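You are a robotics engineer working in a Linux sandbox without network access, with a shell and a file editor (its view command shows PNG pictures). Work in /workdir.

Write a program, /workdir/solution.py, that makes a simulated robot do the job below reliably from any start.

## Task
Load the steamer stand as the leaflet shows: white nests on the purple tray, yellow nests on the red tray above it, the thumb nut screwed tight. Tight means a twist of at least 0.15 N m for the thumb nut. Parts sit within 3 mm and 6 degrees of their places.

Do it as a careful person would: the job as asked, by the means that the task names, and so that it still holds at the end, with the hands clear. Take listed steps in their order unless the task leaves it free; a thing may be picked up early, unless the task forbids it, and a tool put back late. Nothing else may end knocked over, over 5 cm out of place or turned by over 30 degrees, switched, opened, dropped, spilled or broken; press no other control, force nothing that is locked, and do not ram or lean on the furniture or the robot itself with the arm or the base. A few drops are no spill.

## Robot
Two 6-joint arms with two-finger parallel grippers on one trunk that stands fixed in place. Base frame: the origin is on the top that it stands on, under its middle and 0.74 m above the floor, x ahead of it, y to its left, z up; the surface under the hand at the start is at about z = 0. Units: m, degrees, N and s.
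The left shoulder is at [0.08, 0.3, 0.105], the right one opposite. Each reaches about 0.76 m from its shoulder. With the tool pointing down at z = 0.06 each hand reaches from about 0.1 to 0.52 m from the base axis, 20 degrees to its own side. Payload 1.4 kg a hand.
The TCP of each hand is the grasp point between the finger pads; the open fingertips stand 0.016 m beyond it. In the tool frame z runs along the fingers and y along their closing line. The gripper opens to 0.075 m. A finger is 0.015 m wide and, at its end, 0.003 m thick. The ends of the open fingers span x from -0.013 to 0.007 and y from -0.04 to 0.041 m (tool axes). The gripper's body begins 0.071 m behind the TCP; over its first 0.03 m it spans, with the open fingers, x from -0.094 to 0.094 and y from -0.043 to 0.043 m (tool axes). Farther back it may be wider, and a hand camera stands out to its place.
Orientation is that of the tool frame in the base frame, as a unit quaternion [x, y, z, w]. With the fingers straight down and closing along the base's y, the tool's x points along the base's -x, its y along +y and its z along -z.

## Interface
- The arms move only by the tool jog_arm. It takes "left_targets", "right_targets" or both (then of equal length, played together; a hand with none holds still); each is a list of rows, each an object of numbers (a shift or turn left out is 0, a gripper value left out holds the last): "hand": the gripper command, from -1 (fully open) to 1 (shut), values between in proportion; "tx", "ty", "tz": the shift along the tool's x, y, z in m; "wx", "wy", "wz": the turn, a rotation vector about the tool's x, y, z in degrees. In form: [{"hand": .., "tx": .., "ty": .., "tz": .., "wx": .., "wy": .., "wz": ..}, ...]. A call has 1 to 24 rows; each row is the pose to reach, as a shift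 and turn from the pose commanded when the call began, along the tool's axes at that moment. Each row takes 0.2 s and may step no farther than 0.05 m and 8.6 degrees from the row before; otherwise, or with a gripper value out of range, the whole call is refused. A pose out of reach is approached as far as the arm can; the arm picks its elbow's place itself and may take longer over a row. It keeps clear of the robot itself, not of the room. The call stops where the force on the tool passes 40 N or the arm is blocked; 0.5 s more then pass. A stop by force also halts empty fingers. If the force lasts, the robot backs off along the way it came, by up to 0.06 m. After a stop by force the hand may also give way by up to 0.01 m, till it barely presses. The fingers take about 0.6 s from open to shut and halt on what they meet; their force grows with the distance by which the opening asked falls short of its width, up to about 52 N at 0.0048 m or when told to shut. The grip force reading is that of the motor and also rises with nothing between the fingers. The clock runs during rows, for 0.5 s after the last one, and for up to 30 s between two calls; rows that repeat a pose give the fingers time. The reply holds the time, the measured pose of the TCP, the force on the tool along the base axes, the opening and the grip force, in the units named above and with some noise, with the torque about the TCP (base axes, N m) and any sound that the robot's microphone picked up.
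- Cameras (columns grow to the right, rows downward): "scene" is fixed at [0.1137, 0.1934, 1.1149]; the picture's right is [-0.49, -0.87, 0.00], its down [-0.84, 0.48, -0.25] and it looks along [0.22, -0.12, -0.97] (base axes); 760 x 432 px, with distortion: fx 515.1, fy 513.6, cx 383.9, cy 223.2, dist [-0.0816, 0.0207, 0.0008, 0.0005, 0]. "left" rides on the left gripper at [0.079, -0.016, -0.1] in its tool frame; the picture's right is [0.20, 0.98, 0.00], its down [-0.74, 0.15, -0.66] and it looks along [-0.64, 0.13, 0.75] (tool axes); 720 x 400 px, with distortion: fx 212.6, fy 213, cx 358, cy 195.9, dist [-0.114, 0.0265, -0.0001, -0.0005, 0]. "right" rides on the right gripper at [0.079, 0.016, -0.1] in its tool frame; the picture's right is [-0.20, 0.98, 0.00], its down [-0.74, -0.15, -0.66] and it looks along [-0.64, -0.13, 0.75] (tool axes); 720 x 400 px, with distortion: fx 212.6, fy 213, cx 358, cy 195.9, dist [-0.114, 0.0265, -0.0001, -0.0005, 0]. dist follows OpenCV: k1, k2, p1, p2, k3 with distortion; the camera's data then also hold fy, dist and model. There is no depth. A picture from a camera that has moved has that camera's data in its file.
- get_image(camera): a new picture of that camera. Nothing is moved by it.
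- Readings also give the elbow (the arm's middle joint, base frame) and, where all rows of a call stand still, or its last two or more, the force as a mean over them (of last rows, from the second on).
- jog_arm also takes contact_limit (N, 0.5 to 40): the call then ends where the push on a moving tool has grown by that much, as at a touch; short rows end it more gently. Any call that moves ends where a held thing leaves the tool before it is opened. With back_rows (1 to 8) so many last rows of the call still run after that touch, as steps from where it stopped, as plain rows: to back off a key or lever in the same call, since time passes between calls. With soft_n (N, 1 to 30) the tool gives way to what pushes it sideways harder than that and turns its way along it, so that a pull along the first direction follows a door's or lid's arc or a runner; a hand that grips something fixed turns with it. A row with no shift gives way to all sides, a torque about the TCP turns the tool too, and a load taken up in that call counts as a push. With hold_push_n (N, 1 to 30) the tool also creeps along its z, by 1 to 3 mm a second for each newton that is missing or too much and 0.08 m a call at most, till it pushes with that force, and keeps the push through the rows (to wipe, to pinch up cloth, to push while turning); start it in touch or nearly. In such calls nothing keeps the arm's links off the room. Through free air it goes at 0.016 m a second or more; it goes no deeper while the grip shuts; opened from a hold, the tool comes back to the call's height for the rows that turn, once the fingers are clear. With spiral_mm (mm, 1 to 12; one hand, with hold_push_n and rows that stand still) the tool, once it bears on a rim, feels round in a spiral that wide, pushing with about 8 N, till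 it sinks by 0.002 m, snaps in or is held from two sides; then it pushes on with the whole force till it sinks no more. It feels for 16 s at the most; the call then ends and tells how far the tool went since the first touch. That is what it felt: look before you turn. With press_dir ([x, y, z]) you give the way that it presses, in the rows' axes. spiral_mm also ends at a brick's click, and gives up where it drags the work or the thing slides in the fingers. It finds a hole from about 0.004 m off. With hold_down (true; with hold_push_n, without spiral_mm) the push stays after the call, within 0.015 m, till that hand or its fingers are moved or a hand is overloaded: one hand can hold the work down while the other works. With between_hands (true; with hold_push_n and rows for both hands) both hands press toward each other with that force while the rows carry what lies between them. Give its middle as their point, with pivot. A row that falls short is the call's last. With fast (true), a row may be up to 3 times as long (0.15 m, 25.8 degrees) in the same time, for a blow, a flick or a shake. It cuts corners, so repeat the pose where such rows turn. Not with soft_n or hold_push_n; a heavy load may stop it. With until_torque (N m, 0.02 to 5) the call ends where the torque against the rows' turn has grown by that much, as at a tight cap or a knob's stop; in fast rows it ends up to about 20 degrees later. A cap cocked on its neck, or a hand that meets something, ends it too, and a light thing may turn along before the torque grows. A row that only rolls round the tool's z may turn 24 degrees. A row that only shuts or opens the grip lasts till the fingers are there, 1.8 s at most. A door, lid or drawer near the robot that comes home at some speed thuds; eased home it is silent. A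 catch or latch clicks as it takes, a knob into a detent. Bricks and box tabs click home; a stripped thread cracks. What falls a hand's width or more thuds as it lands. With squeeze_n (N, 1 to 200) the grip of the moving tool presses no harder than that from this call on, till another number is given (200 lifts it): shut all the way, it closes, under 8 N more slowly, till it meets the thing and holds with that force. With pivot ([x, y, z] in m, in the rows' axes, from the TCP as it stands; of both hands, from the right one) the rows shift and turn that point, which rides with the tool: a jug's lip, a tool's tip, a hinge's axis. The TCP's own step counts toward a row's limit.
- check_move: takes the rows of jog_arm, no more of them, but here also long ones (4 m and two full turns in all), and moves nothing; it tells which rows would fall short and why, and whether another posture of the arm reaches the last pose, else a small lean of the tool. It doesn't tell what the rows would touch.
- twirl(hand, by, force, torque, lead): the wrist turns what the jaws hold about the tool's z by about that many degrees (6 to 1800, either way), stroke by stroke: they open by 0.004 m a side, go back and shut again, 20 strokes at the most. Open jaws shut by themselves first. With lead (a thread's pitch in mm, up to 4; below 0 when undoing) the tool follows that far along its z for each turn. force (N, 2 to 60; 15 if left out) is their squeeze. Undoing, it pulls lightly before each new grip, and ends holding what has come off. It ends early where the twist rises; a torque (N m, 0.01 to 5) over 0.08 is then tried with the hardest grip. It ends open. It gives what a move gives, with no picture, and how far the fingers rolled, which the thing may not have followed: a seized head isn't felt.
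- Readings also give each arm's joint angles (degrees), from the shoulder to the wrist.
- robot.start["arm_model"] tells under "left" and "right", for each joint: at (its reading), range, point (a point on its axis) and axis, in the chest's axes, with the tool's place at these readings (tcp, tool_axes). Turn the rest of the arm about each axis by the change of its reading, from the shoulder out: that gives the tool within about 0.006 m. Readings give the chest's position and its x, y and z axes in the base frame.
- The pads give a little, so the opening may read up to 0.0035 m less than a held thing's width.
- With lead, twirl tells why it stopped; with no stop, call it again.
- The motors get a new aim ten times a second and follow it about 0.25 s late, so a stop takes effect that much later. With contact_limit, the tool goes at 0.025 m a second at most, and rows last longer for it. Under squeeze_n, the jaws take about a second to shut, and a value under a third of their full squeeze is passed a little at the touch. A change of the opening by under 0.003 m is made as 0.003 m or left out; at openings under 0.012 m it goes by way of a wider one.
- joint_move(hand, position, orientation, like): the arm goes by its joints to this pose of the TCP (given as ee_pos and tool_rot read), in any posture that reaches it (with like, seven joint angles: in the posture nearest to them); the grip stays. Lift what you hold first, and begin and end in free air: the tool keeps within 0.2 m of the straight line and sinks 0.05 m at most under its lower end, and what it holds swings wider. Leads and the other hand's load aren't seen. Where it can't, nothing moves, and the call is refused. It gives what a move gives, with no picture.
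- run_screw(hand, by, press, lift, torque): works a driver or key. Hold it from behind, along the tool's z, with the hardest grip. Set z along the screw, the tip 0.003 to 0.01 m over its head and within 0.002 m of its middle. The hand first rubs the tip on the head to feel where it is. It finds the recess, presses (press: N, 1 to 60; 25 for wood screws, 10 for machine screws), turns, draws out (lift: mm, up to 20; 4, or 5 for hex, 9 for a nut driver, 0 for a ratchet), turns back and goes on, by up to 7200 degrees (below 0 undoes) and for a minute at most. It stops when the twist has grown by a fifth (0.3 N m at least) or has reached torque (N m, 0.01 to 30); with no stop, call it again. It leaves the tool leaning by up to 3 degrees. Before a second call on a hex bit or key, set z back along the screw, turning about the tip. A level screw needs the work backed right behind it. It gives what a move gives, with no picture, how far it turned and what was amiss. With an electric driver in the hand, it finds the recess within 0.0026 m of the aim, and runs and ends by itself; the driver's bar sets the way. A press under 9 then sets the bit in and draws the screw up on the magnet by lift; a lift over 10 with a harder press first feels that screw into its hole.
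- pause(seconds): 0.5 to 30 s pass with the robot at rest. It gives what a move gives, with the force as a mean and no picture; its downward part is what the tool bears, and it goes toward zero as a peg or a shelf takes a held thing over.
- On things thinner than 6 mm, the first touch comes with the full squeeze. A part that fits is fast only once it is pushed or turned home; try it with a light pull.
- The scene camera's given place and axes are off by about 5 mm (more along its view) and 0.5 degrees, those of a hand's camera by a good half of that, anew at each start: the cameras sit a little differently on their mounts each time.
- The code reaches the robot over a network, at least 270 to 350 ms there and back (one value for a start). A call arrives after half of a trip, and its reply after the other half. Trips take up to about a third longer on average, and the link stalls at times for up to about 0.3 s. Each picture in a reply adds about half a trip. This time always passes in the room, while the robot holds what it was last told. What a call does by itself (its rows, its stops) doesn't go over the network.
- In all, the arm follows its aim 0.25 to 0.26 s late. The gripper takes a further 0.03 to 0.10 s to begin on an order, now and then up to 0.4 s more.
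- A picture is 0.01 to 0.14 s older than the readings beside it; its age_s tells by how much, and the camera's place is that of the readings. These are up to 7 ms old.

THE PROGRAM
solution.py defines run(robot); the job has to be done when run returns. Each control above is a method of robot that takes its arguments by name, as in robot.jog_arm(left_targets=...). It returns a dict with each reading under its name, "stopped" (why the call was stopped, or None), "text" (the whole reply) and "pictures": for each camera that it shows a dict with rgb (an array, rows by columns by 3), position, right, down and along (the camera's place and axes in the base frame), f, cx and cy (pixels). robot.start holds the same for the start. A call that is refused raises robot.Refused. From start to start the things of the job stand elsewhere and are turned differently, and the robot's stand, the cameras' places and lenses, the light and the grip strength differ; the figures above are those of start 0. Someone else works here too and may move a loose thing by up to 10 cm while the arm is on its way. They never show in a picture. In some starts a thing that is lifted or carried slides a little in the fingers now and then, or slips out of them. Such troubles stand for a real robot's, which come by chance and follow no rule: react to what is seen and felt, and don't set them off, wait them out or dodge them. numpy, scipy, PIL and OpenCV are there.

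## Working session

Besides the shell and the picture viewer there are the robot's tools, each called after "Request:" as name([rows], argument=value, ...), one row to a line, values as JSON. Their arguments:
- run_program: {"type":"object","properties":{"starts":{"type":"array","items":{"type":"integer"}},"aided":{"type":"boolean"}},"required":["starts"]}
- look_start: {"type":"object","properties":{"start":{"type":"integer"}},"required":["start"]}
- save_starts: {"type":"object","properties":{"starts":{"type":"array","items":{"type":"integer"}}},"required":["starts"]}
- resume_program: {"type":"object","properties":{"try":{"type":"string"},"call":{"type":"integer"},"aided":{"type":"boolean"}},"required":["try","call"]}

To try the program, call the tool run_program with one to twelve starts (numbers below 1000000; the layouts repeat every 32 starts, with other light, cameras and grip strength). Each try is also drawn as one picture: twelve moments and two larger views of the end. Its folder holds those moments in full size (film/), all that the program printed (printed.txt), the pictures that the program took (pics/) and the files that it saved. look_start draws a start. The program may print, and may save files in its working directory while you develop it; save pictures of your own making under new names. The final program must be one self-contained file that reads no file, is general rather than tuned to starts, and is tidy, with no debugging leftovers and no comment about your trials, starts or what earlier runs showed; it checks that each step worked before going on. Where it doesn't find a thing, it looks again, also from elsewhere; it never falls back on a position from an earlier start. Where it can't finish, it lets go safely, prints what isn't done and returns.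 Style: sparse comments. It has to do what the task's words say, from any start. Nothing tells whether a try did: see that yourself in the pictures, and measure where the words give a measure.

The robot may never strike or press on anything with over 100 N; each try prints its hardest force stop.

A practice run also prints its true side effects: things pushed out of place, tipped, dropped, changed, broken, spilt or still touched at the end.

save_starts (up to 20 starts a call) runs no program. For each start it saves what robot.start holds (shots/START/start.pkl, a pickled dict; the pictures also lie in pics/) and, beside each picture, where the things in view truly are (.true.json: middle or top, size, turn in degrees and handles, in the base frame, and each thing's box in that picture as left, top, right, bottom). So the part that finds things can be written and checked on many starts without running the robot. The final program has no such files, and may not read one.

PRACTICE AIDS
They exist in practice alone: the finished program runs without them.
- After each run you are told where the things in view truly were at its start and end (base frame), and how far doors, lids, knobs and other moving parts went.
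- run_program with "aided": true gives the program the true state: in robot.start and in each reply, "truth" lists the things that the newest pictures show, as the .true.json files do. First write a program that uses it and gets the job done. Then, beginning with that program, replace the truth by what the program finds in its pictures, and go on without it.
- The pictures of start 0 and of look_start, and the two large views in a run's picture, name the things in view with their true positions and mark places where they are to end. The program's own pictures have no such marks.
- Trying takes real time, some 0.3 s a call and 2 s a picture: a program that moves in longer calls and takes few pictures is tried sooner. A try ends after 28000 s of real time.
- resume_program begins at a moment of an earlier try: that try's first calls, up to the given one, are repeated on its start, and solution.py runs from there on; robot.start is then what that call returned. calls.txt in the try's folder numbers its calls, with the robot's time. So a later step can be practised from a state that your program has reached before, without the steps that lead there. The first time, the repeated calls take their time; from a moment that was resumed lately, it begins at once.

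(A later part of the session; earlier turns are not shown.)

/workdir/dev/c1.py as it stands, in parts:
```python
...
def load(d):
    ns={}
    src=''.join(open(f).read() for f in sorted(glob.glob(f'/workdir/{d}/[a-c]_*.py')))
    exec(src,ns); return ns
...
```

Request:
run_program(starts=[483,484,485,486,487,488,489,490,492,500,511,530], aided=false)

```text
start 483: the program ran to its end; ended at 1410 s after 648 calls; force stops 0; side effects: none; picture: runs/043_start483/film.png
truly, at the start (base frame, m): steamer stand middle [0.345, 0.07, 0.074], turned -90.0 degrees; purple lined steaming tray middle [0.251, 0.308, 0.025], turned -27.0 degrees; white noodle nest middle [0.483, 0.11, 0.009], turned 53.0 degrees; white noodle nest middle [0.459, 0.221, 0.009], turned 120.0 degrees; white noodle nest middle [0.465, 0.353, 0.009], turned 58.0 degrees; white noodle nest middle [0.584, 0.4, 0.009], turned 173.0 degrees; red lined steaming tray middle [0.24, -0.141, 0.025], turned -173.0 degrees; yellow noodle nest middle [0.506, 0.017, 0.009], turned 91.0 degrees; yellow noodle nest middle [0.474, -0.115, 0.009], turned 114.0 degrees; yellow noodle nest middle [0.606, -0.196, 0.009], turned -67.0 degrees; yellow noodle nest middle [0.421, -0.214, 0.009], turned 101.0 degrees; thumb nut middle [0.215, 0.052, 0.012], turned 29.0 degrees; plunger cap middle [0.375, 0.51, 0.011], turned 90.0 degrees; stiff dough ball middle [0.265, 0.545, 0.023], turned 90.0 degrees; plunger peg middle [0.375, 0.585, 0.053], turned 90.0 degrees; steamer leaflet middle [0.674, 0.107, 0.133], turned -92.0 degrees
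truly, at the end (base frame, m): purple lined steaming tray middle [0.345, 0.07, 0.057], turned -90.0 degrees; red lined steaming tray middle [0.345, 0.07, 0.107], turned -180.0 degrees; yellow noodle nest middle [0.404, 0.071, 0.097], turned 58.0 degrees; yellow noodle nest middle [0.287, 0.07, 0.097], turned 115.0 degrees; yellow noodle nest middle [0.345, 0.127, 0.097], turned -6.0 degrees; yellow noodle nest middle [0.346, 0.011, 0.097], turned 157.0 degrees; thumb nut middle [0.345, 0.07, 0.144], turned 8.0 degrees; stiff dough ball middle [0.265, 0.545, 0.023], turned 90.0 degrees; stiff dough ball middle [0.265, 0.605, 0.023], turned 90.0 degrees; stiff dough ball middle [0.265, 0.665, 0.023], turned 90.0 degrees; plunger peg middle [0.375, 0.585, 0.053], turned 90.0 degrees; plunger cap middle [0.375, 0.51, 0.011], turned 90.0 degrees; knurled collar middle [0.375, 0.675, 0.007], turned 90.0 degrees
The stand is loaded and the thumb nut is tight.

start 484: the program ran to its end; ended at 1524 s after 669 calls; force stops 0; side effects: none; picture: runs/043_start484/film.png
truly, at the start (base frame, m): steamer stand middle [0.361, 0.082, 0.074], turned 138.0 degrees; purple lined steaming tray middle [0.425, 0.348, 0.025], turned 25.0 degrees; white noodle nest middle [0.467, -0.039, 0.009], turned 5.0 degrees; white noodle nest middle [0.572, 0.079, 0.009], turned 75.0 degrees; white noodle nest middle [0.547, 0.203, 0.009], turned 99.0 degrees; white noodle nest middle [0.657, 0.167, 0.009], turned -171.0 degrees; red lined steaming tray middle [0.13, -0.098, 0.025], turned -44.0 degrees; yellow noodle nest middle [0.29, 0.211, 0.009], turned -104.0 degrees; yellow noodle nest middle [0.372, -0.334, 0.009], turned -68.0 degrees; yellow noodle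 nest middle [0.326, -0.178, 0.009], turned 127.0 degrees; yellow noodle nest middle [0.252, -0.275, 0.009], turned -136.0 degrees; thumb nut middle [0.28, -0.011, 0.012], turned -95.0 degrees; stiff dough ball middle [0.643, 0.481, 0.023], turned 45.0 degrees; plunger cap middle [0.697, 0.378, 0.011], turned 45.0 degrees; steamer leaflet middle [0.602, -0.122, 0.133], turned -135.0 degrees; stiff dough ball middle [0.686, 0.523, 0.023], turned 45.0 degrees
truly, at the end (base frame, m): purple lined steaming tray middle [0.361, 0.082, 0.057], turned -42.0 degrees; red lined steaming tray middle [0.362, 0.082, 0.107], turned 48.0 degrees; yellow noodle nest middle [0.319, 0.12, 0.097], turned -81.0 degrees; yellow noodle nest middle [0.404, 0.043, 0.097], turned 24.0 degrees; yellow noodle nest middle [0.401, 0.124, 0.097], turned 81.0 degrees; yellow noodle nest middle [0.323, 0.038, 0.097], turned -63.0 degrees; thumb nut middle [0.361, 0.082, 0.144], turned -105.0 degrees
The stand is loaded and the thumb nut is tight.

start 485: the program ran to its end; ended at 1497 s after 689 calls; force stops 0; side effects: none; picture: runs/043_start485/film.png
truly, at the start (base frame, m): steamer stand middle [0.34, -0.251, 0.074], turned -81.0 degrees; purple lined steaming tray middle [0.229, -0.017, 0.025], turned -99.0 degrees; white noodle nest middle [0.485, -0.203, 0.009], turned 89.0 degrees; white noodle nest middle [0.409, -0.035, 0.009], turned 53.0 degrees; white noodle nest middle [0.506, -0.014, 0.009], turned 118.0 degrees; white noodle nest middle [0.444, 0.095, 0.009], turned 144.0 degrees; red lined steaming tray middle [0.171, -0.526, 0.025], turned 118.0 degrees; yellow noodle nest middle [0.504, -0.317, 0.009], turned 91.0 degrees; yellow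 noodle nest middle [0.425, -0.441, 0.009], turned 90.0 degrees; yellow noodle nest middle [0.56, -0.552, 0.009], turned 138.0 degrees; yellow noodle nest middle [0.464, -0.607, 0.009], turned -43.0 degrees; thumb nut middle [0.17, -0.273, 0.012], turned 117.0 degrees; plunger peg middle [0.375, 0.285, 0.053], turned 90.0 degrees; plunger cap middle [0.375, 0.21, 0.011], turned 90.0 degrees; knurled collar middle [0.375, 0.375, 0.007], turned 90.0 degrees; pale plunger bar middle [0.485, 0.34, 0.008], turned -91.0 degrees
truly, at the end (base frame, m): steamer stand middle [0.34, -0.251, 0.074], turned -81.0 degrees; purple lined steaming tray middle [0.34, -0.251, 0.057], turned -171.0 degrees; white noodle nest middle [0.397, -0.242, 0.047], turned 85.0 degrees; white noodle nest middle [0.349, -0.308, 0.047], turned -22.0 degrees; white noodle nest middle [0.33, -0.193, 0.047], turned 84.0 degrees; white noodle nest middle [0.282, -0.259, 0.047], turned 94.0 degrees; red lined steaming tray middle [0.34, -0.251, 0.107], turned -172.0 degrees; yellow noodle nest middle [0.348, -0.308, 0.097], turned 11.0 degrees; yellow noodle nest middle [0.284, -0.259, 0.097], turned 121.0 degrees; yellow noodle nest middle [0.398, -0.242, 0.097], turned 167.0 degrees; yellow noodle nest middle [0.333, -0.192, 0.097], turned 69.0 degrees; thumb nut middle [0.34, -0.251, 0.144], turned 129.0 degrees; six-sided die ring middle [0.27, 0.67, 0.018], turned -90.0 degrees; stiff dough ball middle [0.265, 0.365, 0.023], turned 90.0 degrees; stiff dough ball middle [0.265, 0.305, 0.023], turned 90.0 degrees
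The stand is loaded and the thumb nut is tight.

start 486: the program ran to its end; ended at 1442 s after 682 calls; force stops 0; side effects: none; picture: runs/043_start486/film.png
truly, at the start (base frame, m): steamer stand middle [0.351, -0.212, 0.074], turned -89.0 degrees; purple lined steaming tray middle [0.199, 0.044, 0.025], turned 69.0 degrees; white noodle nest middle [0.483, -0.225, 0.009], turned 92.0 degrees; white noodle nest middle [0.463, -0.075, 0.009], turned 131.0 degrees; white noodle nest middle [0.388, 0.054, 0.009], turned -156.0 degrees; white noodle nest middle [0.563, 0.127, 0.009], turned -159.0 degrees; red lined steaming tray middle [0.235, -0.488, 0.025], turned -75.0 degrees; yellow noodle nest middle [0.416, -0.411, 0.009], turned 151.0 degrees; yellow noodle nest middle [0.17, -0.285, 0.009], turned 19.0 degrees; yellow noodle nest middle [0.439, -0.568, 0.009], turned 164.0 degrees; yellow noodle nest middle [0.646, -0.532, 0.009], turned 0.0 degrees; thumb nut middle [0.24, -0.325, 0.012], turned 90.0 degrees; plunger peg middle [0.375, 0.285, 0.053], turned 90.0 degrees; plunger cap middle [0.375, 0.21, 0.011], turned 90.0 degrees; knurled collar middle [0.375, 0.375, 0.007], turned 90.0 degrees; pale plunger bar middle [0.485, 0.34, 0.008], turned -91.0 degrees
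truly, at the end (base frame, m): steamer stand middle [0.351, -0.212, 0.074], turned -89.0 degrees; purple lined steaming tray middle [0.351, -0.211, 0.057], turned 1.0 degrees; white noodle nest middle [0.352, -0.27, 0.047], turned 31.0 degrees; white noodle nest middle [0.409, -0.211, 0.047], turned 84.0 degrees; white noodle nest middle [0.294, -0.213, 0.047], turned 169.0 degrees; white noodle nest middle [0.349, -0.153, 0.047], turned 145.0 degrees; red lined steaming tray middle [0.35, -0.212, 0.107], turned 1.0 degrees; yellow noodle nest middle [0.349, -0.153, 0.097], turned -136.0 degrees; yellow noodle nest middle [0.351, -0.27, 0.097], turned -48.0 degrees; yellow noodle nest middle [0.409, -0.211, 0.097], turned -172.0 degrees; yellow noodle nest middle [0.294, -0.213, 0.097], turned 44.0 degrees; thumb nut middle [0.351, -0.212, 0.144], turned 29.0 degrees; six-sided die ring middle [0.27, 0.67, 0.018], turned -90.0 degrees; stiff dough ball middle [0.265, 0.365, 0.023], turned 90.0 degrees; stiff dough ball middle [0.265, 0.305, 0.023], turned 90.0 degrees
The stand is loaded and the thumb nut is tight.

start 487: the program ran to its end; ended at 1301 s after 595 calls; force stops 0; side effects: none; picture: runs/043_start487/film.png
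truly, at the start (base frame, m): steamer stand middle [0.345, 0.135, 0.074], turned -91.0 degrees; purple lined steaming tray middle [0.264, 0.367, 0.025], turned -25.0 degrees; white noodle nest middle [0.489, 0.299, 0.009], turned -20.0 degrees; white noodle nest middle [0.465, 0.397, 0.009], turned 111.0 degrees; white noodle nest middle [0.47, 0.526, 0.009], turned -125.0 degrees; white noodle nest middle [0.583, 0.439, 0.009], turned 146.0 degrees; red lined steaming tray middle [0.208, -0.094, 0.025], turned 161.0 degrees; yellow noodle nest middle [0.531, 0.13, 0.009], turned 82.0 degrees; yellow noodle nest middle [0.398, -0.038, 0.009], turned 110.0 degrees; yellow noodle nest middle [0.41, -0.127, 0.009], turned -98.0 degrees; yellow noodle nest middle [0.646, -0.15, 0.009], turned -68.0 degrees; thumb nut middle [0.151, 0.073, 0.012], turned -25.0 degrees; steamer leaflet middle [0.678, 0.156, 0.133], turned -90.0 degrees; plunger cap middle [0.375, 0.61, 0.011], turned 90.0 degrees; stiff dough ball middle [0.265, 0.645, 0.023], turned 90.0 degrees; plunger peg middle [0.375, 0.685, 0.053], turned 90.0 degrees
truly, at the end (base frame, m): purple lined steaming tray middle [0.346, 0.135, 0.057], turned -91.0 degrees; red lined steaming tray middle [0.345, 0.135, 0.107], turned 179.0 degrees; yellow noodle nest middle [0.346, 0.192, 0.097], turned 72.0 degrees; yellow noodle nest middle [0.405, 0.135, 0.097], turned 114.0 degrees; yellow noodle nest middle [0.345, 0.076, 0.097], turned -66.0 degrees; yellow noodle nest middle [0.287, 0.136, 0.097], turned -82.0 degrees; thumb nut middle [0.345, 0.135, 0.144], turned -69.0 degrees; stiff dough ball middle [0.265, 0.645, 0.023], turned 90.0 degrees; stiff dough ball middle [0.265, 0.705, 0.023], turned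 90.0 degrees; stiff dough ball middle [0.265, 0.765, 0.023], turned 90.0 degrees; plunger peg middle [0.375, 0.685, 0.053], turned 90.0 degrees; plunger cap middle [0.375, 0.61, 0.011], turned 90.0 degrees
The stand is loaded and the thumb nut is tight.

start 488: the program ran to its end; ended at 1570 s after 713 calls; force stops 0; side effects: none; picture: runs/043_start488/film.png
truly, at the start (base frame, m): steamer stand middle [0.319, -0.144, 0.074], turned -89.0 degrees; purple lined steaming tray middle [0.229, 0.114, 0.025], turned 20.0 degrees; white noodle nest middle [0.467, -0.006, 0.009], turned 6.0 degrees; white noodle nest middle [0.408, 0.194, 0.009], turned -83.0 degrees; white noodle nest middle [0.49, 0.1, 0.009], turned 151.0 degrees; white noodle nest middle [0.506, 0.229, 0.009], turned 7.0 degrees; red lined steaming tray middle [0.268, -0.444, 0.025], turned 150.0 degrees; yellow noodle nest middle [0.466, -0.376, 0.009], turned 64.0 degrees; yellow noodle nest middle [0.49, -0.191, 0.009], turned 59.0 degrees; yellow noodle nest middle [0.614, -0.428, 0.009], turned -88.0 degrees; yellow noodle nest middle [0.583, -0.551, 0.009], turned -84.0 degrees; thumb nut middle [0.247, -0.268, 0.012], turned 65.0 degrees; plunger cap middle [0.375, 0.31, 0.011], turned 90.0 degrees; plunger peg middle [0.375, 0.385, 0.053], turned 90.0 degrees; stiff dough ball middle [0.265, 0.345, 0.023], turned 90.0 degrees; stiff dough ball middle [0.265, 0.405, 0.023], turned 90.0 degrees
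truly, at the end (base frame, m): purple lined steaming tray middle [0.319, -0.144, 0.057], turned 0.0 degrees; red lined steaming tray middle [0.319, -0.145, 0.107], turned -179.0 degrees; yellow noodle nest middle [0.317, -0.085, 0.097], turned 119.0 degrees; yellow noodle nest middle [0.377, -0.143, 0.097], turned -1.0 degrees; yellow noodle nest middle [0.26, -0.145, 0.097], turned -63.0 degrees; yellow noodle nest middle [0.32, -0.202, 0.097], turned 2.0 degrees; thumb nut middle [0.319, -0.144, 0.144], turned 16.0 degrees; stiff dough ball middle [0.265, 0.465, 0.023], turned 90.0 degrees; stiff dough ball middle [0.265, 0.405, 0.023], turned 90.0 degrees; stiff dough ball middle [0.265, 0.345, 0.023], turned 90.0 degrees; six-sided die ring middle [0.27, 0.77, 0.018], turned -90.0 degrees; knurled collar middle [0.375, 0.475, 0.007], turned 90.0 degrees; plunger peg middle [0.375, 0.385, 0.053], turned 90.0 degrees
the red tray is not to be seen
The stand is loaded and the thumb nut is tight.

start 489: the program ran to its end; ended at 1877 s after 884 calls; force stops 0; side effects: none; picture: runs/043_start489/film.png
truly, at the start (base frame, m): steamer stand middle [0.345, -0.186, 0.074], turned -95.0 degrees; purple lined steaming tray middle [0.217, 0.05, 0.025], turned -71.0 degrees; white noodle nest middle [0.495, -0.18, 0.009], turned 90.0 degrees; white noodle nest middle [0.503, -0.097, 0.009], turned 2.0 degrees; white noodle nest middle [0.444, 0.048, 0.009], turned 166.0 degrees; white noodle nest middle [0.636, 0.047, 0.009], turned 177.0 degrees; red lined steaming tray middle [0.224, -0.488, 0.025], turned 171.0 degrees; yellow noodle nest middle [0.515, -0.275, 0.009], turned -123.0 degrees; yellow noodle nest middle [0.495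, -0.368, 0.009], turned 130.0 degrees; yellow noodle nest middle [0.427, -0.51, 0.009], turned 157.0 degrees; yellow noodle nest middle [0.554, -0.61, 0.009], turned -107.0 degrees; thumb nut middle [0.335, -0.322, 0.012], turned 159.0 degrees; plunger peg middle [0.375, 0.285, 0.053], turned 90.0 degrees; plunger cap middle [0.375, 0.21, 0.011], turned 90.0 degrees; knurled collar middle [0.375, 0.375, 0.007], turned 90.0 degrees; pale plunger bar middle [0.485, 0.34, 0.008], turned -91.0 degrees
truly, at the end (base frame, m): steamer stand middle [0.345, -0.186, 0.074], turned -95.0 degrees; purple lined steaming tray middle [0.345, -0.187, 0.057], turned -95.0 degrees; white noodle nest middle [0.404, -0.192, 0.047], turned 68.0 degrees; white noodle nest middle [0.34, -0.244, 0.047], turned 177.0 degrees; white noodle nest middle [0.287, -0.182, 0.047], turned 125.0 degrees; white noodle nest middle [0.351, -0.129, 0.047], turned 171.0 degrees; red lined steaming tray middle [0.345, -0.186, 0.107], turned 175.0 degrees; yellow noodle nest middle [0.404, -0.192, 0.097], turned -161.0 degrees; yellow noodle nest middle [0.351, -0.129, 0.097], turned -175.0 degrees; yellow noodle nest middle [0.289, -0.181, 0.097], turned -168.0 degrees; yellow noodle nest middle [0.34, -0.243, 0.097], turned -15.0 degrees; thumb nut middle [0.345, -0.186, 0.144], turned -169.0 degrees; stiff dough ball middle [0.265, 0.365, 0.023], turned 90.0 degrees; stiff dough ball middle [0.265, 0.305, 0.023], turned 90.0 degrees
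something has moved while the arms were calibrated
the right arm stopped: stopped in row 7 (right hand): the held thing left the tool; the commanded pose is now the measured one
the red tray has slipped out of the hand
The stand is loaded and the thumb nut is tight.

start 490: the program ran to its end; ended at 1398 s after 648 calls; force stops 0; side effects: none; picture: runs/043_start490/film.png
truly, at the start (base frame, m): steamer stand middle [0.337, -0.213, 0.074], turned -73.0 degrees; purple lined steaming tray middle [0.284, 0.056, 0.025], turned 14.0 degrees; white noodle nest middle [0.519, -0.18, 0.009], turned 93.0 degrees; white noodle nest middle [0.506, -0.094, 0.009], turned 134.0 degrees; white noodle nest middle [0.502, 0.033, 0.009], turned 177.0 degrees; white noodle nest middle [0.588, 0.078, 0.009], turned -154.0 degrees; red lined steaming tray middle [0.216, -0.572, 0.025], turned 142.0 degrees; yellow noodle nest middle [0.493, -0.278, 0.009], turned -121.0 degrees; yellow noodle nest middle [0.449, -0.369, 0.009], turned 79.0 degrees; yellow noodle nest middle [0.428, -0.489, 0.009], turned 54.0 degrees; yellow noodle nest middle [0.505, -0.623, 0.009], turned 168.0 degrees; thumb nut middle [0.158, -0.307, 0.012], turned -156.0 degrees; plunger peg middle [0.375, 0.285, 0.053], turned 90.0 degrees; plunger cap middle [0.375, 0.21, 0.011], turned 90.0 degrees; knurled collar middle [0.375, 0.375, 0.007], turned 90.0 degrees; pale plunger bar middle [0.485, 0.34, 0.008], turned -91.0 degrees
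truly, at the end (base frame, m): steamer stand middle [0.337, -0.213, 0.074], turned -73.0 degrees; purple lined steaming tray middle [0.337, -0.212, 0.057], turned -73.0 degrees; white noodle nest middle [0.355, -0.268, 0.047], turned -56.0 degrees; white noodle nest middle [0.393, -0.195, 0.047], turned 138.0 degrees; white noodle nest middle [0.282, -0.229, 0.047], turned 165.0 degrees; white noodle nest middle [0.321, -0.157, 0.047], turned -165.0 degrees; red lined steaming tray middle [0.337, -0.213, 0.107], turned -163.0 degrees; yellow noodle nest middle [0.283, -0.23, 0.097], turned -29.0 degrees; yellow noodle nest middle [0.355, -0.269, 0.097], turned 62.0 degrees; yellow noodle nest middle [0.394, -0.197, 0.097], turned 96.0 degrees; yellow noodle nest middle [0.321, -0.157, 0.097], turned -180.0 degrees; thumb nut middle [0.337, -0.213, 0.144], turned -85.0 degrees; stiff dough ball middle [0.265, 0.365, 0.023], turned 90.0 degrees; stiff dough ball middle [0.265, 0.305, 0.023], turned 90.0 degrees
The stand is loaded and the thumb nut is tight.

start 492: the program ran to its end; ended at 1443 s after 641 calls; force stops 0; side effects: none; picture: runs/043_start492/film.png
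truly, at the start (base frame, m): steamer stand middle [0.327, 0.16, 0.074], turned -93.0 degrees; purple lined steaming tray middle [0.275, 0.407, 0.025], turned 159.0 degrees; white noodle nest middle [0.646, 0.467, 0.009], turned 175.0 degrees; white noodle nest middle [0.473, 0.213, 0.009], turned 106.0 degrees; white noodle nest middle [0.474, 0.443, 0.009], turned 155.0 degrees; white noodle nest middle [0.464, 0.535, 0.009], turned 157.0 degrees; red lined steaming tray middle [0.238, -0.084, 0.025], turned -81.0 degrees; yellow noodle nest middle [0.163, 0.224, 0.009], turned -128.0 degrees; yellow noodle nest middle [0.463, -0.14, 0.009], turned -99.0 degrees; yellow noodle nest middle [0.472, -0.002, 0.009], turned 111.0 degrees; yellow noodle nest middle [0.584, -0.17, 0.009], turned 123.0 degrees; thumb nut middle [0.196, 0.134, 0.012], turned -95.0 degrees; steamer leaflet middle [0.663, 0.175, 0.133], turned -90.0 degrees; plunger cap middle [0.375, 0.61, 0.011], turned 90.0 degrees; stiff dough ball middle [0.265, 0.645, 0.023], turned 90.0 degrees; plunger peg middle [0.375, 0.685, 0.053], turned 90.0 degrees
truly, at the end (base frame, m): purple lined steaming tray middle [0.327, 0.16, 0.057], turned 87.0 degrees; red lined steaming tray middle [0.327, 0.16, 0.107], turned -3.0 degrees; yellow noodle nest middle [0.331, 0.218, 0.097], turned -86.0 degrees; yellow noodle nest middle [0.325, 0.103, 0.097], turned -61.0 degrees; yellow noodle nest middle [0.385, 0.157, 0.097], turned 98.0 degrees; yellow noodle nest middle [0.27, 0.164, 0.097], turned 154.0 degrees; thumb nut middle [0.327, 0.16, 0.144], turned -115.0 degrees; stiff dough ball middle [0.265, 0.645, 0.023], turned 90.0 degrees; stiff dough ball middle [0.265, 0.705, 0.023], turned 90.0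 degrees; stiff dough ball middle [0.265, 0.765, 0.023], turned 90.0 degrees; plunger peg middle [0.375, 0.685, 0.053], turned 90.0 degrees; plunger cap middle [0.375, 0.61, 0.011], turned 90.0 degrees
The stand is loaded and the thumb nut is tight.

start 500: the program ran to its end; ended at 2286 s after 969 calls; force stops 1, the hardest at 40 N; side effects: none; picture: runs/043_start500/film.png
truly, at the start (base frame, m): steamer stand middle [0.326, 0.059, 0.074], turned -85.0 degrees; purple lined steaming tray middle [0.25, 0.375, 0.025], turned 89.0 degrees; white noodle nest middle [0.51, 0.111, 0.009], turned -146.0 degrees; white noodle nest middle [0.409, 0.218, 0.009], turned 8.0 degrees; white noodle nest middle [0.481, 0.323, 0.009], turned 142.0 degrees; white noodle nest middle [0.636, 0.414, 0.009], turned 84.0 degrees; red lined steaming tray middle [0.267, -0.23, 0.025], turned 159.0 degrees; yellow noodle nest middle [0.485, 0.025, 0.009], turned 92.0 degrees; yellow noodle nest middle [0.51, -0.063, 0.009], turned 127.0 degrees; yellow noodle nest middle [0.467, -0.217, 0.009], turned 151.0 degrees; yellow noodle nest middle [0.645, -0.282, 0.009], turned 9.0 degrees; thumb nut middle [0.151, 0.058, 0.012], turned 177.0 degrees; plunger cap middle [0.375, 0.51, 0.011], turned 90.0 degrees; stiff dough ball middle [0.265, 0.545, 0.023], turned 90.0 degrees; plunger peg middle [0.375, 0.585, 0.053], turned 90.0 degrees; steamer leaflet middle [0.671, 0.09, 0.133], turned -91.0 degrees
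truly, at the end (base frame, m): steamer stand middle [0.332, 0.293, 0.074], turned -63.0 degrees; purple lined steaming tray middle [0.245, 0.416, 0.025], turned 93.0 degrees; white noodle nest middle [0.51, 0.111, 0.009], turned -146.0 degrees; white noodle nest middle [0.425, 0.232, 0.009], turned -1.0 degrees; white noodle nest middle [0.481, 0.323, 0.009], turned 142.0 degrees; white noodle nest middle [0.636, 0.414, 0.009], turned 84.0 degrees; red lined steaming tray middle [0.267, -0.23, 0.025], turned 159.0 degrees; yellow noodle nest middle [0.485, 0.025, 0.009], turned 92.0 degrees; yellow noodle nest middle [0.51, -0.063, 0.009], turned 127.0 degrees; yellow noodle nest middle [0.467, -0.217, 0.009], turned 151.0 degrees; yellow noodle nest middle [0.645, -0.282, 0.009], turned 9.0 degrees; thumb nut middle [0.151, 0.058, 0.012], turned 177.0 degrees; stiff dough ball middle [0.265, 0.545, 0.023], turned 90.0 degrees; stiff dough ball middle [0.265, 0.605, 0.023], turned 90.0 degrees; stiff dough ball middle [0.265, 0.665, 0.023], turned 90.0 degrees; plunger peg middle [0.375, 0.585, 0.053], turned 90.0 degrees
the left arm stopped: stopped in row 12 (left hand): the force on the tool passed its limit at 40 N (the readings are from after the stop); the commanded pose is now the measured one
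the purple tray is not to be found
the purple tray is not to be found
the purple tray is not to be found
the purple tray is not to be found
the purple tray is not to be found
the purple tray is not to be found
the purple tray is not to be found
Not done: the purple tray is not in place; the white nest is not in place; the red tray is not in place; the yellow nest is not in place; the thumb nut is not in place; the thumb nut is not tight

start 511: the program ran to its end; ended at 1781 s after 783 calls; force stops 0; side effects: none; picture: runs/043_start511/film.png
truly, at the start (base frame, m): steamer stand middle [0.285, 0.183, 0.074], turned 94.0 degrees; purple lined steaming tray middle [0.215, 0.465, 0.025], turned -12.0 degrees; white noodle nest middle [0.395, 0.351, 0.009], turned 100.0 degrees; white noodle nest middle [0.391, 0.48, 0.009], turned -136.0 degrees; white noodle nest middle [0.493, 0.32, 0.009], turned -169.0 degrees; white noodle nest middle [0.663, 0.453, 0.009], turned -116.0 degrees; red lined steaming tray middle [0.314, -0.109, 0.025], turned -122.0 degrees; yellow noodle nest middle [0.425, 0.132, 0.009], turned 80.0 degrees; yellow noodle nest middle [0.5, 0.046, 0.009], turned -165.0 degrees; yellow noodle nest middle [0.594, -0.122, 0.009], turned 99.0 degrees; yellow noodle nest middle [0.637, -0.218, 0.009], turned 12.0 degrees; thumb nut middle [0.247, 0.308, 0.012], turned 158.0 degrees; steamer leaflet middle [0.657, 0.157, 0.133], turned -90.0 degrees; plunger cap middle [0.375, 0.61, 0.011], turned 90.0 degrees; stiff dough ball middle [0.265, 0.645, 0.023], turned 90.0 degrees; plunger peg middle [0.375, 0.685, 0.053], turned 90.0 degrees
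truly, at the end (base frame, m): purple lined steaming tray middle [0.285, 0.183, 0.057], turned -86.0 degrees; white noodle nest middle [0.288, 0.125, 0.047], turned 49.0 degrees; red lined steaming tray middle [0.285, 0.183, 0.107], turned -86.0 degrees; yellow noodle nest middle [0.343, 0.187, 0.097], turned 29.0 degrees; yellow noodle nest middle [0.281, 0.24, 0.097], turned 150.0 degrees; yellow noodle nest middle [0.288, 0.126, 0.097], turned 145.0 degrees; yellow noodle nest middle [0.227, 0.179, 0.097], turned 46.0 degrees; thumb nut middle [0.285, 0.183, 0.144], turned 54.0 degrees; stiff dough ball middle [0.265, 0.645, 0.023], turned 90.0 degrees; stiff dough ball middle [0.265, 0.705, 0.023], turned 90.0 degrees; stiff dough ball middle [0.265, 0.765, 0.023], turned 90.0 degrees; plunger peg middle [0.375, 0.685, 0.053], turned 90.0 degrees; plunger cap middle [0.375, 0.61, 0.011], turned 90.0 degrees
something has moved while the arms were calibrated
The stand is loaded and the thumb nut is tight.

start 530: the program ran to its end; ended at 1487 s after 661 calls; force stops 0; side effects: none; picture: runs/043_start530/film.png
truly, at the start (base frame, m): steamer stand middle [0.363, 0.148, 0.074], turned -94.0 degrees; purple lined steaming tray middle [0.303, 0.384, 0.025], turned 67.0 degrees; white noodle nest middle [0.503, 0.208, 0.009], turned 78.0 degrees; white noodle nest middle [0.482, 0.29, 0.009], turned 101.0 degrees; white noodle nest middle [0.495, 0.425, 0.009], turned 123.0 degrees; white noodle nest middle [0.565, 0.579, 0.009], turned -15.0 degrees; red lined steaming tray middle [0.226, -0.118, 0.025], turned -74.0 degrees; yellow noodle nest middle [0.502, 0.049, 0.009], turned 67.0 degrees; yellow noodle nest middle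 [0.419, -0.196, 0.009], turned 19.0 degrees; yellow noodle nest middle [0.443, -0.096, 0.009], turned -156.0 degrees; yellow noodle nest middle [0.671, -0.13, 0.009], turned 122.0 degrees; thumb nut middle [0.216, 0.148, 0.012], turned 24.0 degrees; steamer leaflet middle [0.663, 0.176, 0.133], turned -92.0 degrees; plunger cap middle [0.375, 0.61, 0.011], turned 90.0 degrees; stiff dough ball middle [0.265, 0.645, 0.023], turned 90.0 degrees; plunger peg middle [0.375, 0.685, 0.053], turned 90.0 degrees
truly, at the end (base frame, m): purple lined steaming tray middle [0.363, 0.148, 0.057], turned -4.0 degrees; red lined steaming tray middle [0.363, 0.147, 0.107], turned -5.0 degrees; yellow noodle nest middle [0.306, 0.152, 0.097], turned 53.0 degrees; yellow noodle nest middle [0.358, 0.089, 0.097], turned 72.0 degrees; yellow noodle nest middle [0.369, 0.205, 0.097], turned -170.0 degrees; yellow noodle nest middle [0.422, 0.142, 0.097], turned 178.0 degrees; thumb nut middle [0.363, 0.148, 0.144], turned -19.0 degrees; stiff dough ball middle [0.265, 0.645, 0.023], turned 90.0 degrees; stiff dough ball middle [0.265, 0.705, 0.023], turned 90.0 degrees; stiff dough ball middle [0.265, 0.765, 0.023], turned 90.0 degrees; plunger peg middle [0.375, 0.685, 0.053], turned 90.0 degrees; plunger cap middle [0.375, 0.61, 0.011], turned 90.0 degrees
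The stand is loaded and the thumb nut is tight.
```

View /workdir/runs/043_start500/film.png

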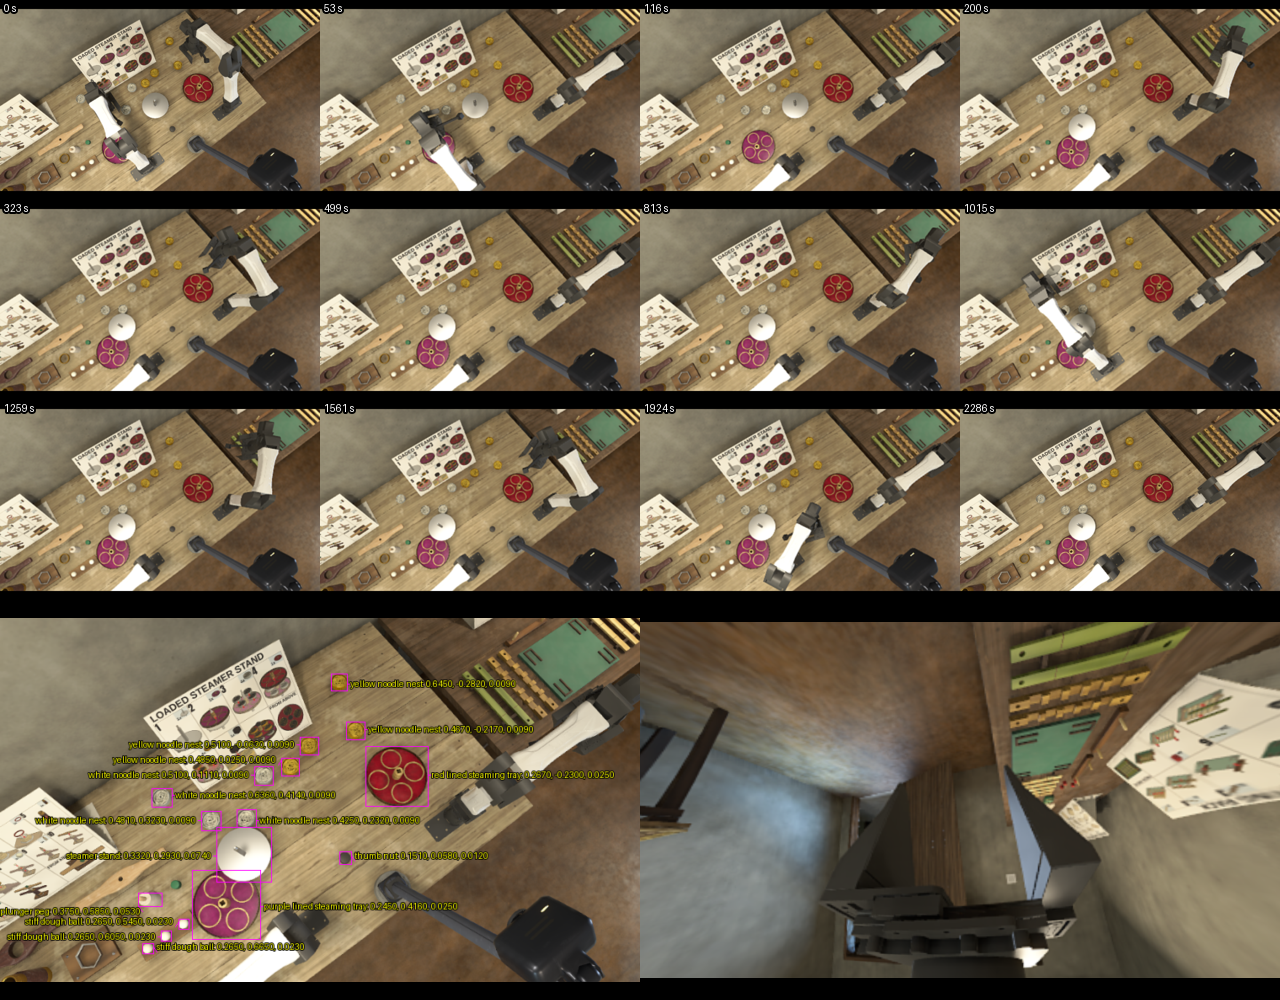

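```bash
cd /workdir
grep -v "jog_arm$\|get_image$\|joint_move$" runs/043_start500/calls.txt | head -20 | cut -c1-250; head -150 runs/043_start500/calls.txt | awk '{printf "%s:%s:%s ", $1,$2,substr($4,1,3)}'
```

```text
61 149.2 s pause
1:0.9:joi 2:4.0:jog 3:8.9:jog 4:10.0:joi 5:13.2:jog 6:17.9:jog 7:21.8:jog 8:25.5:jog 9:26.5:jog 10:26.9:get 11:30.4:jog 12:31.5:jog 13:31.9:get 14:35.9:jog 15:37.0:jog 16:37.3:get 17:42.1:jog 18:46.5:jog 19:47.6:jog 20:48.0:get 21:51.5:jog 22:52.6:jog 23:52.9:get 24:56.7:jog 25:57.7:jog 26:58.1:get 27:61.9:jog 28:65.9:jog 29:69.5:jog 30:70.6:jog 31:70.9:get 32:74.5:jog 33:75.5:jog 34:75.9:get 35:80.1:jog 36:81.1:jog 37:81.5:get 38:86.2:jog 39:90.7:jog 40:91.8:jog 41:92.1:get 42:95.7:jog 43:96.7:jog 44:97.1:get 45:100.6:jog 46:101.7:jog 47:102.0:get 48:116.2:jog 49:121.1:jog 50:122.2:jog 51:122.6:get 52:127.6:jog 53:131.9:jog 54:132.9:jog 55:133.3:get 56:136.7:jog 57:137.8:jog 58:138.1:get 59:144.1:jog 60:147.4:jog 61:149.2:pau 62:150.3:joi 63:155.5:jog 64:156.6:jog 65:156.9:get 66:160.5:jog 67:161.6:jog 68:161.9:get 69:165.9:jog 70:166.9:jog 71:167.3:get 72:172.0:jog 73:176.5:jog 74:177.6:jog 75:177.9:get 76:181.7:jog 77:182.7:jog 78:183.1:get 79:186.8:jog 80:187.8:jog 81:188.2:get 82:192.0:jog 83:195.9:jog 84:199.7:jog 85:200.8:jog 86:201.1:get 87:204.8:jog 88:205.9:jog 89:206.3:get 90:210.2:jog 91:211.3:jog 92:211.7:get 93:216.4:jog 94:220.9:jog 95:221.9:jog 96:222.3:get 97:226.1:jog 98:227.1:jog 99:227.5:get 100:231.0:jog 101:232.1:jog 102:232.4:get 103:244.1:jog 104:248.1:jog 105:251.9:jog 106:253.0:jog 107:253.4:get 108:257.1:jog 109:258.2:jog 110:258.5:get 111:262.5:jog 112:263.5:jog 113:263.9:get 114:268.6:jog 115:273.1:jog 116:274.2:jog 117:274.6:get 118:278.3:jog 119:279.4:jog 120:279.7:get 121:283.2:jog 122:284.3:jog 123:284.7:get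 124:288.5:jog 125:292.4:jog 126:296.3:jog 127:297.3:jog 128:297.7:get 129:301.2:jog 130:302.3:jog 131:302.7:get 132:306.6:jog 133:307.7:jog 134:308.1:get 135:312.8:jog 136:317.3:jog 137:318.3:jog 138:318.7:get 139:322.2:jog 140:323.3:jog 141:323.7:get 142:327.2:jog 143:328.3:jog 144:328.7:get 145:343.2:jog 146:347.9:jog 147:352.3:jog 148:353.4:jog 149:353.8:get 150:357.4:jog 
```

```bash
cd /workdir && python - <<'E'
import json,cv2,numpy as np,glob
tiles=[]
for f in sorted(glob.glob('runs/043_start500/pics/*_left.png')+glob.glob('runs/043_start500/pics/*_right.png'))[2:18]:
    j=json.load(open(f[:-3]+'json')); im=cv2.imread(f)
    print(f.split('/')[-1],j['position'],np.round(j['along'],2))
    t=cv2.resize(im,(324,180)); cv2.putText(t,f.split('/')[-1],(2,14),0,.5,(0,255,0),1); tiles.append(t)
cv2.imwrite('dev/m5.png',np.vstack([np.hstack(tiles[i:i+4]) for i in (0,4,8,12)]))
E
sed -n 1,121p src/f_eyes.py; sed -n 228,330p src/f_eyes.py
```

```text
013_left.png [0.0354, 0.5221, 0.3554] [ 0.73  0.21 -0.64]
017_left.png [0.1998, 0.4722, 0.3562] [ 0.68 -0.38 -0.63]
021_left.png [0.2823, 0.2843, 0.3553] [ 0.07 -0.76 -0.65]
027_left.png [0.1153, 0.08, 0.3587] [ 0.75  0.08 -0.66]
030_left.png [0.2567, 0.1835, 0.3565] [ 0.47  0.58 -0.67]
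034_left.png [0.2787, 0.3553, 0.3598] [-0.09  0.75 -0.66]
041_right.png [0.0351, -0.5222, 0.3545] [ 0.74 -0.21 -0.64]
045_right.png [0.1978, -0.4735, 0.3564] [ 0.67  0.36 -0.65]
049_right.png [0.2828, -0.2845, 0.3522] [ 0.07  0.76 -0.64]
055_right.png [0.1158, -0.0817, 0.3575] [ 0.75 -0.08 -0.66]
058_right.png [0.2546, -0.1841, 0.3563] [ 0.47 -0.59 -0.66]
062_right.png [0.2788, -0.358, 0.3595] [-0.07 -0.75 -0.66]
067_left.png [0.0659, 0.4103, 0.1529] [ 0.91  0.22 -0.35]
073_left.png [0.3517, -0.0442, 0.1431] [-0.34 -0.94 -0.06]
076_left.png [0.2312, -0.0258, 0.152] [ 0.06 -0.99 -0.14]
085_left.png [0.0358, 0.5208, 0.3569] [ 0.74  0.2  -0.65]


# ---------------------------------------------------------------- finding things

WANTED = {'stand': 1, 'purple': 1, 'red': 1, 'white': 4, 'yellow': 4, 'nut': 1}
TABLE_MIDDLE = np.array([.3, 0, 0])
LARGE = ('stand', 'purple', 'red')
LEAST_SCORES = {'stand': .45, 'purple': .25, 'red': .25}
# Bearings and rolls of the raised hand at which its camera sees all of its side of the table.
LOOKOUTS = np.array([(75, 100), (30, 100), (-25, 100), (-55, -80), (-10, -80), (35, -80)]) * DEG


class Cell:
    """The robot with what it knows of the table: looking, measuring and getting about."""

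    def __init__(self, robot):
        self.robot = robot
        self.arms = {name: Arm(robot, name) for name in ('left', 'right')}
        self.survey = Survey(self.arms.values())
        self.room = Room(self.arms)
        self.parts, self.stack, self.span = self.room.parts, [], [-.3, .3]
        self.false_alarms, self.mishaps, self.fallen = [], [], set()
        self.dice, self.looks = np.random.default_rng(0), 0

    def all_of(self, kind):
        return [part for part in self.parts if part.kind == kind]

    def loose(self, kind):
        return [part for part in self.all_of(kind) if part.seat is None]

    def top(self):
        """The uppermost tray on the stand, or the bare stand."""
        return (self.all_of('stand') + [part for part in self.stack if part.is_tray])[-1]

    def update(self):
        """Let all parts follow the survey, the stack that they lie on, or the hand that holds them."""
        for part in self.parts:
            if part.mark is not None:
                part.pose = part.mark.pose
        for tray in reversed([part for part in self.stack if part.is_tray]):
            tray.seat.base.pose = tray.pose @ inverse(tray.seat.offset)
        for part in self.stack:
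            part.pose = part.seat.pose
        for arm in self.arms.values():
            if arm.load is not None:
                arm.load.held = arm.lens() @ arm.hold
                arm.load.pose = arm.tool() @ arm.load.held

    def other(self, arm):
        return self.arms['left' if arm.name == 'right' else 'right']

    def look(self, arm):
        picture = self.robot.get_image(camera=arm.name)['pictures'][arm.name]
        arm.q = arm.solve(camera_pose(picture) @ inverse(arm.mount), arm.q, False, -DEG)[0]
        view = View(arm, picture)
        self.looks += 1
        self.update()
        for each in self.arms.values():
            centres, radii = each.spheres(each.q)
            view.cover(centres, radii + (.001 if each is arm else .012))
            view.cover(each.base + vec(0, np.linspace(-.08, .08, 5), 0), [.05] * 5)
        view.cover(vec(0, 0, np.linspace(0, .3, 9)), [.05] * 9)
        return view

    def look_from(self, arm, q):
        self.travel(arm, q, WIDE_OPEN)
        arm.rest()
        return self.look(arm)

    def look_round(self):
        """Pictures of the whole table, from high up."""
        views = []
        for arm in self.arms.values():
            self.park(self.other(arm))
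            postures = [self.raised_posture(arm, *lookout) for lookout in arm.side * LOOKOUTS]
            gaps = self.room.clearance(arm, np.array(postures), WIDE_OPEN)
            mine = [self.look_from(arm, q) for q, gap in zip(postures, gaps) if gap > min(.02, .9 * gaps.max())]
            change = wood_gains(mine)
            arm.gains *= change
            for view in mine:
                view.rgb *= change
            views += mine
        return views

    def covers(self, part):
        """Cylinders that may hide the edges of this part."""
        found = [(x, y, radius + .002, bottom, top + .001) for other in self.parts if other is not part
                 for x, y, radius, bottom, top in other.cylinders() if top > part.place[2] + FLOOR_Z + .003]
        if part.is_tray or part.kind == 'stand':
            x, y, radius, bottom, top = part.cylinders()[1]
            found.append((x, y, radius + .002, bottom, top))
        return found

    def match(self, view, part, guess, spans):
        """A good fit of the part's outline, starting from `guess`, or None."""
        doubt = self.survey.doubt(view, guess) + part.stray * np.array([0, 0, .003, .07, .07, 0])
        turn = .1 if part.is_tray or part.lean else .001
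        spread = np.r_[.015, .015, 2 * doubt[2] + .001, 2 * doubt[3:5] + .5 * DEG, turn]
        before, part.pose = part.pose, guess
        fit = view.fit(part.shape, guess, spread, spans, self.covers(part))
        if part.is_tray and part.seat and fit.sought < 50:
            fit = view.fit('laden', guess, spread, spans, self.covers(part))
        part.pose = before
        miss = twist(inverse(guess) @ view.pose @ fit.pose)
        sound = fit.good(.62 if part.kind == 'nut' else .55, 35 if part.is_tray else 27)
        note('match', view.arm.name, part.kind, fit.found, fit.sought, miss[:3] * 1000, miss[3:] / DEG, sound)  #D
        return fit if sound and (np.abs(miss) < 3 * spread + [0, 0, .001, 2 * DEG, 2 * DEG, 0]).all() else None

    def guesses(self, view, part, reach, level):
        """Rough poses for a part that may have been moved, the nearest first."""
        rivals = [other.place for other in self.all_of(part.kind) if other is not part and other.held is None]
        poses = [pose for score, pose in spot([view], part.kind, part.place, reach, level) if score > .3]
        poses = sorted(poses, key=lambda pose: norm(pose[:3, 3] - part.place))[:4]
        for pose in poses + [part.pose] * (part.radius <= NEST_R):
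            turn = wrap(yaw_of(pose) - yaw_of(part.pose), np.pi / 2) if part.is_tray else 0
            guess = upright(pose[:3, 3], yaw_of(part.pose) + turn)
            if part.radius <= NEST_R:
                guess = view.snap(part.shape, guess)
            if all(norm((guess[:3, 3] - rival)[:2]) > part.radius for rival in rivals):
                yield guess

    def travel(self, arm, goal, width=None, short=0.):
        """Go to a posture by a clear way, or stop `short` of it."""
        if arm.adrift:
            arm.find_aim()
        if norm(goal - arm.q) > .5 * DEG:
            self.update()
            route = self.room.route(arm, goal, max(width or 0, arm.width))
            if route is None:
                self.mishaps.append((arm, goal))
                raise OutOfReach(f'there is no clear way for the {arm.name} arm')
            path, gap = route
            note('travel', arm.name, len(path), 'gap %.1f' % (gap[1:-1].min() * 1000))  #D
            places = arm.read_pose(path)[:, :3, 3]
            count = np.flatnonzero(np.r_[True, norm(places - places[-1]) >= short])[-1]
            if count > 2:
                arm.follow(path[:count], np.clip(.02 + 5 * gap[:count], .04, .19), width)

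    def raised_posture(self, arm, bearing, roll=0.):
        pose = tool_pose(arm.base + .26 * polar(bearing) + .27 * UP, bearing, 30 * DEG)
        return arm.solve(pose @ upright(np.zeros(3), roll))[0]

    def park(self, arm):
        q = self.raised_posture(arm, arm.side * 95 * DEG)
        if np.abs(q - arm.q).max() > 4 * DEG:
            self.travel(arm, q, WIDE_OPEN)

    def rise(self):
        """Take both hands straight up from where they start."""
        for arm in self.arms.values():
            arm.find_aim()
            place = arm.tool()[:3, 3]
            out = unit(place * [1, 1, 0] - arm.base)
            arm.glide(tool_pose(place * [1, 1, 0] + .02 * out + .25 * UP, bearing_of(out), 28 * DEG), .12, WIDE_OPEN)
            arm.follow(np.linspace(arm.q, self.raised_posture(arm, arm.side * 95 * DEG), 60), .22)

    def viewpoints(self, arm, target, near=.17, far=.27, count=400):
        """Clear postures from which the hand camera has the target in free sight."""
        bearing = bearing_of(target - arm.base)
        turn, tilt, roll, down, aside, distance = self.dice.uniform(
            [-1, -.1, -.6, .15, -.3, near], [1, .8, .6, .5, .3, far], (count, 6)).T
        T = tool_pose(np.zeros(3), bearing + turn, tilt) @ upright(np.zeros(3), roll)
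        sight = apply(arm.mount, unit(vec(aside, -down - .15, 1)) * distance[:, None])
        T[:, :3, 3] = target - (T[:, :3, :3] @ sight[..., None])[..., 0]
        q, reached = arm.solve(T, margin=6 * DEG)
        q = q[reached & (T[:, 2, 3] > .09)]
        if not len(q):
            return q
        gap = self.room.clearance(arm, q, WIDE_OPEN)
        q = q[gap > np.clip(.7 * gap.max(), .015, .03)]
        blockers = [c for c in self.room.obstacles(arm) if norm(target[:2] - c[:2]) > .01 or c[3] > STUD_Z]
        return q[~hidden(np.tile(target + .01 * UP, (len(q), 1)), arm.eye(q)[:, :3, 3], blockers)] if len(q) else q

    def watch(self, arm, part):
        """Look at a part from low down and afar. Gives how far off it was, or None if there is no such view."""
        for _ in range(4):
            q = self.viewpoints(arm, part.place + .02 * UP, .26, .42)
            if not len(q):
                continue
            try:
                view = self.look_from(arm, q[(np.abs(q - arm.q).max(1) + 6 * arm.eye(q)[:, 2, 3]).argmin()])
            except OutOfReach:
                continue
            if (off := self.measure(view, part)) is not None:
                return off

    def calibrate(self, arm):
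        """Look at the trays from the postures about which least is known, then at the stand, which both arms see."""
        trays, done = self.all_of('purple') + self.all_of('red'), 0
        self.park(self.other(arm))
        for _ in range(12):
            best = None
            for tray in trays:
                q = self.viewpoints(arm, tray.place)
                if len(q):
                    doubt = self.survey.novelty(arm, q, tray.pose) / (1 + .4 * np.abs(q - arm.q).max(1))
                    if best is None or doubt.max() > best[0]:
                        best = doubt.max(), q[doubt.argmax()]
            if best is None:
                break
            view = self.look_from(arm, best[1])
            seen = [self.measure(view, tray) for tray in trays if self.in_sight(view, tray, .36)]
            done += any(off is not None for off in seen)
            if done == 6:
                self.watch(arm, self.top())
                return
        raise Trouble(f'the {arm.name} camera did not see the trays')

    def in_sight(self, view, part, within):
        return norm(part.place - view.pose[:3, 3]) < within and view.shows(view.pixels(part.place), 40)
```

View /workdir/dev/m5.png

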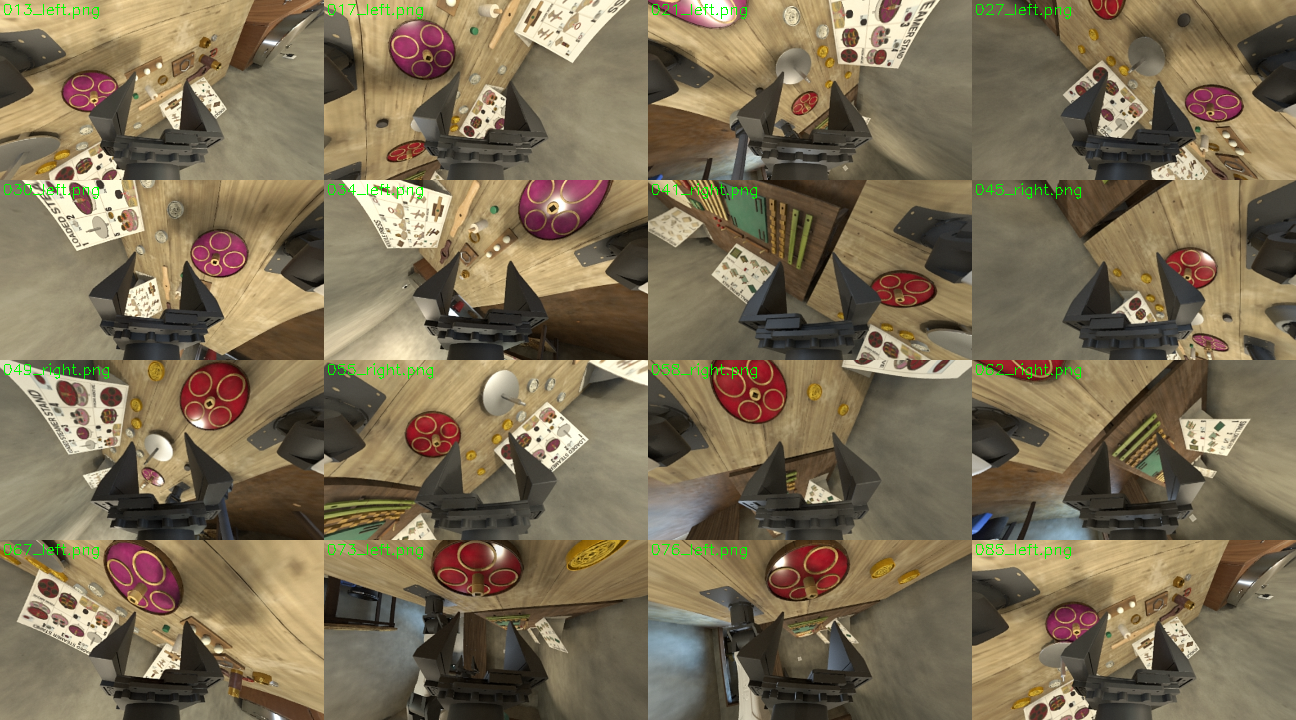

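Request:
save_starts(starts=[500])

```text
shots/500: start.pkl, pics/000_scene.true.json, pics/000_right.true.json, pics/000_left.true.json
```

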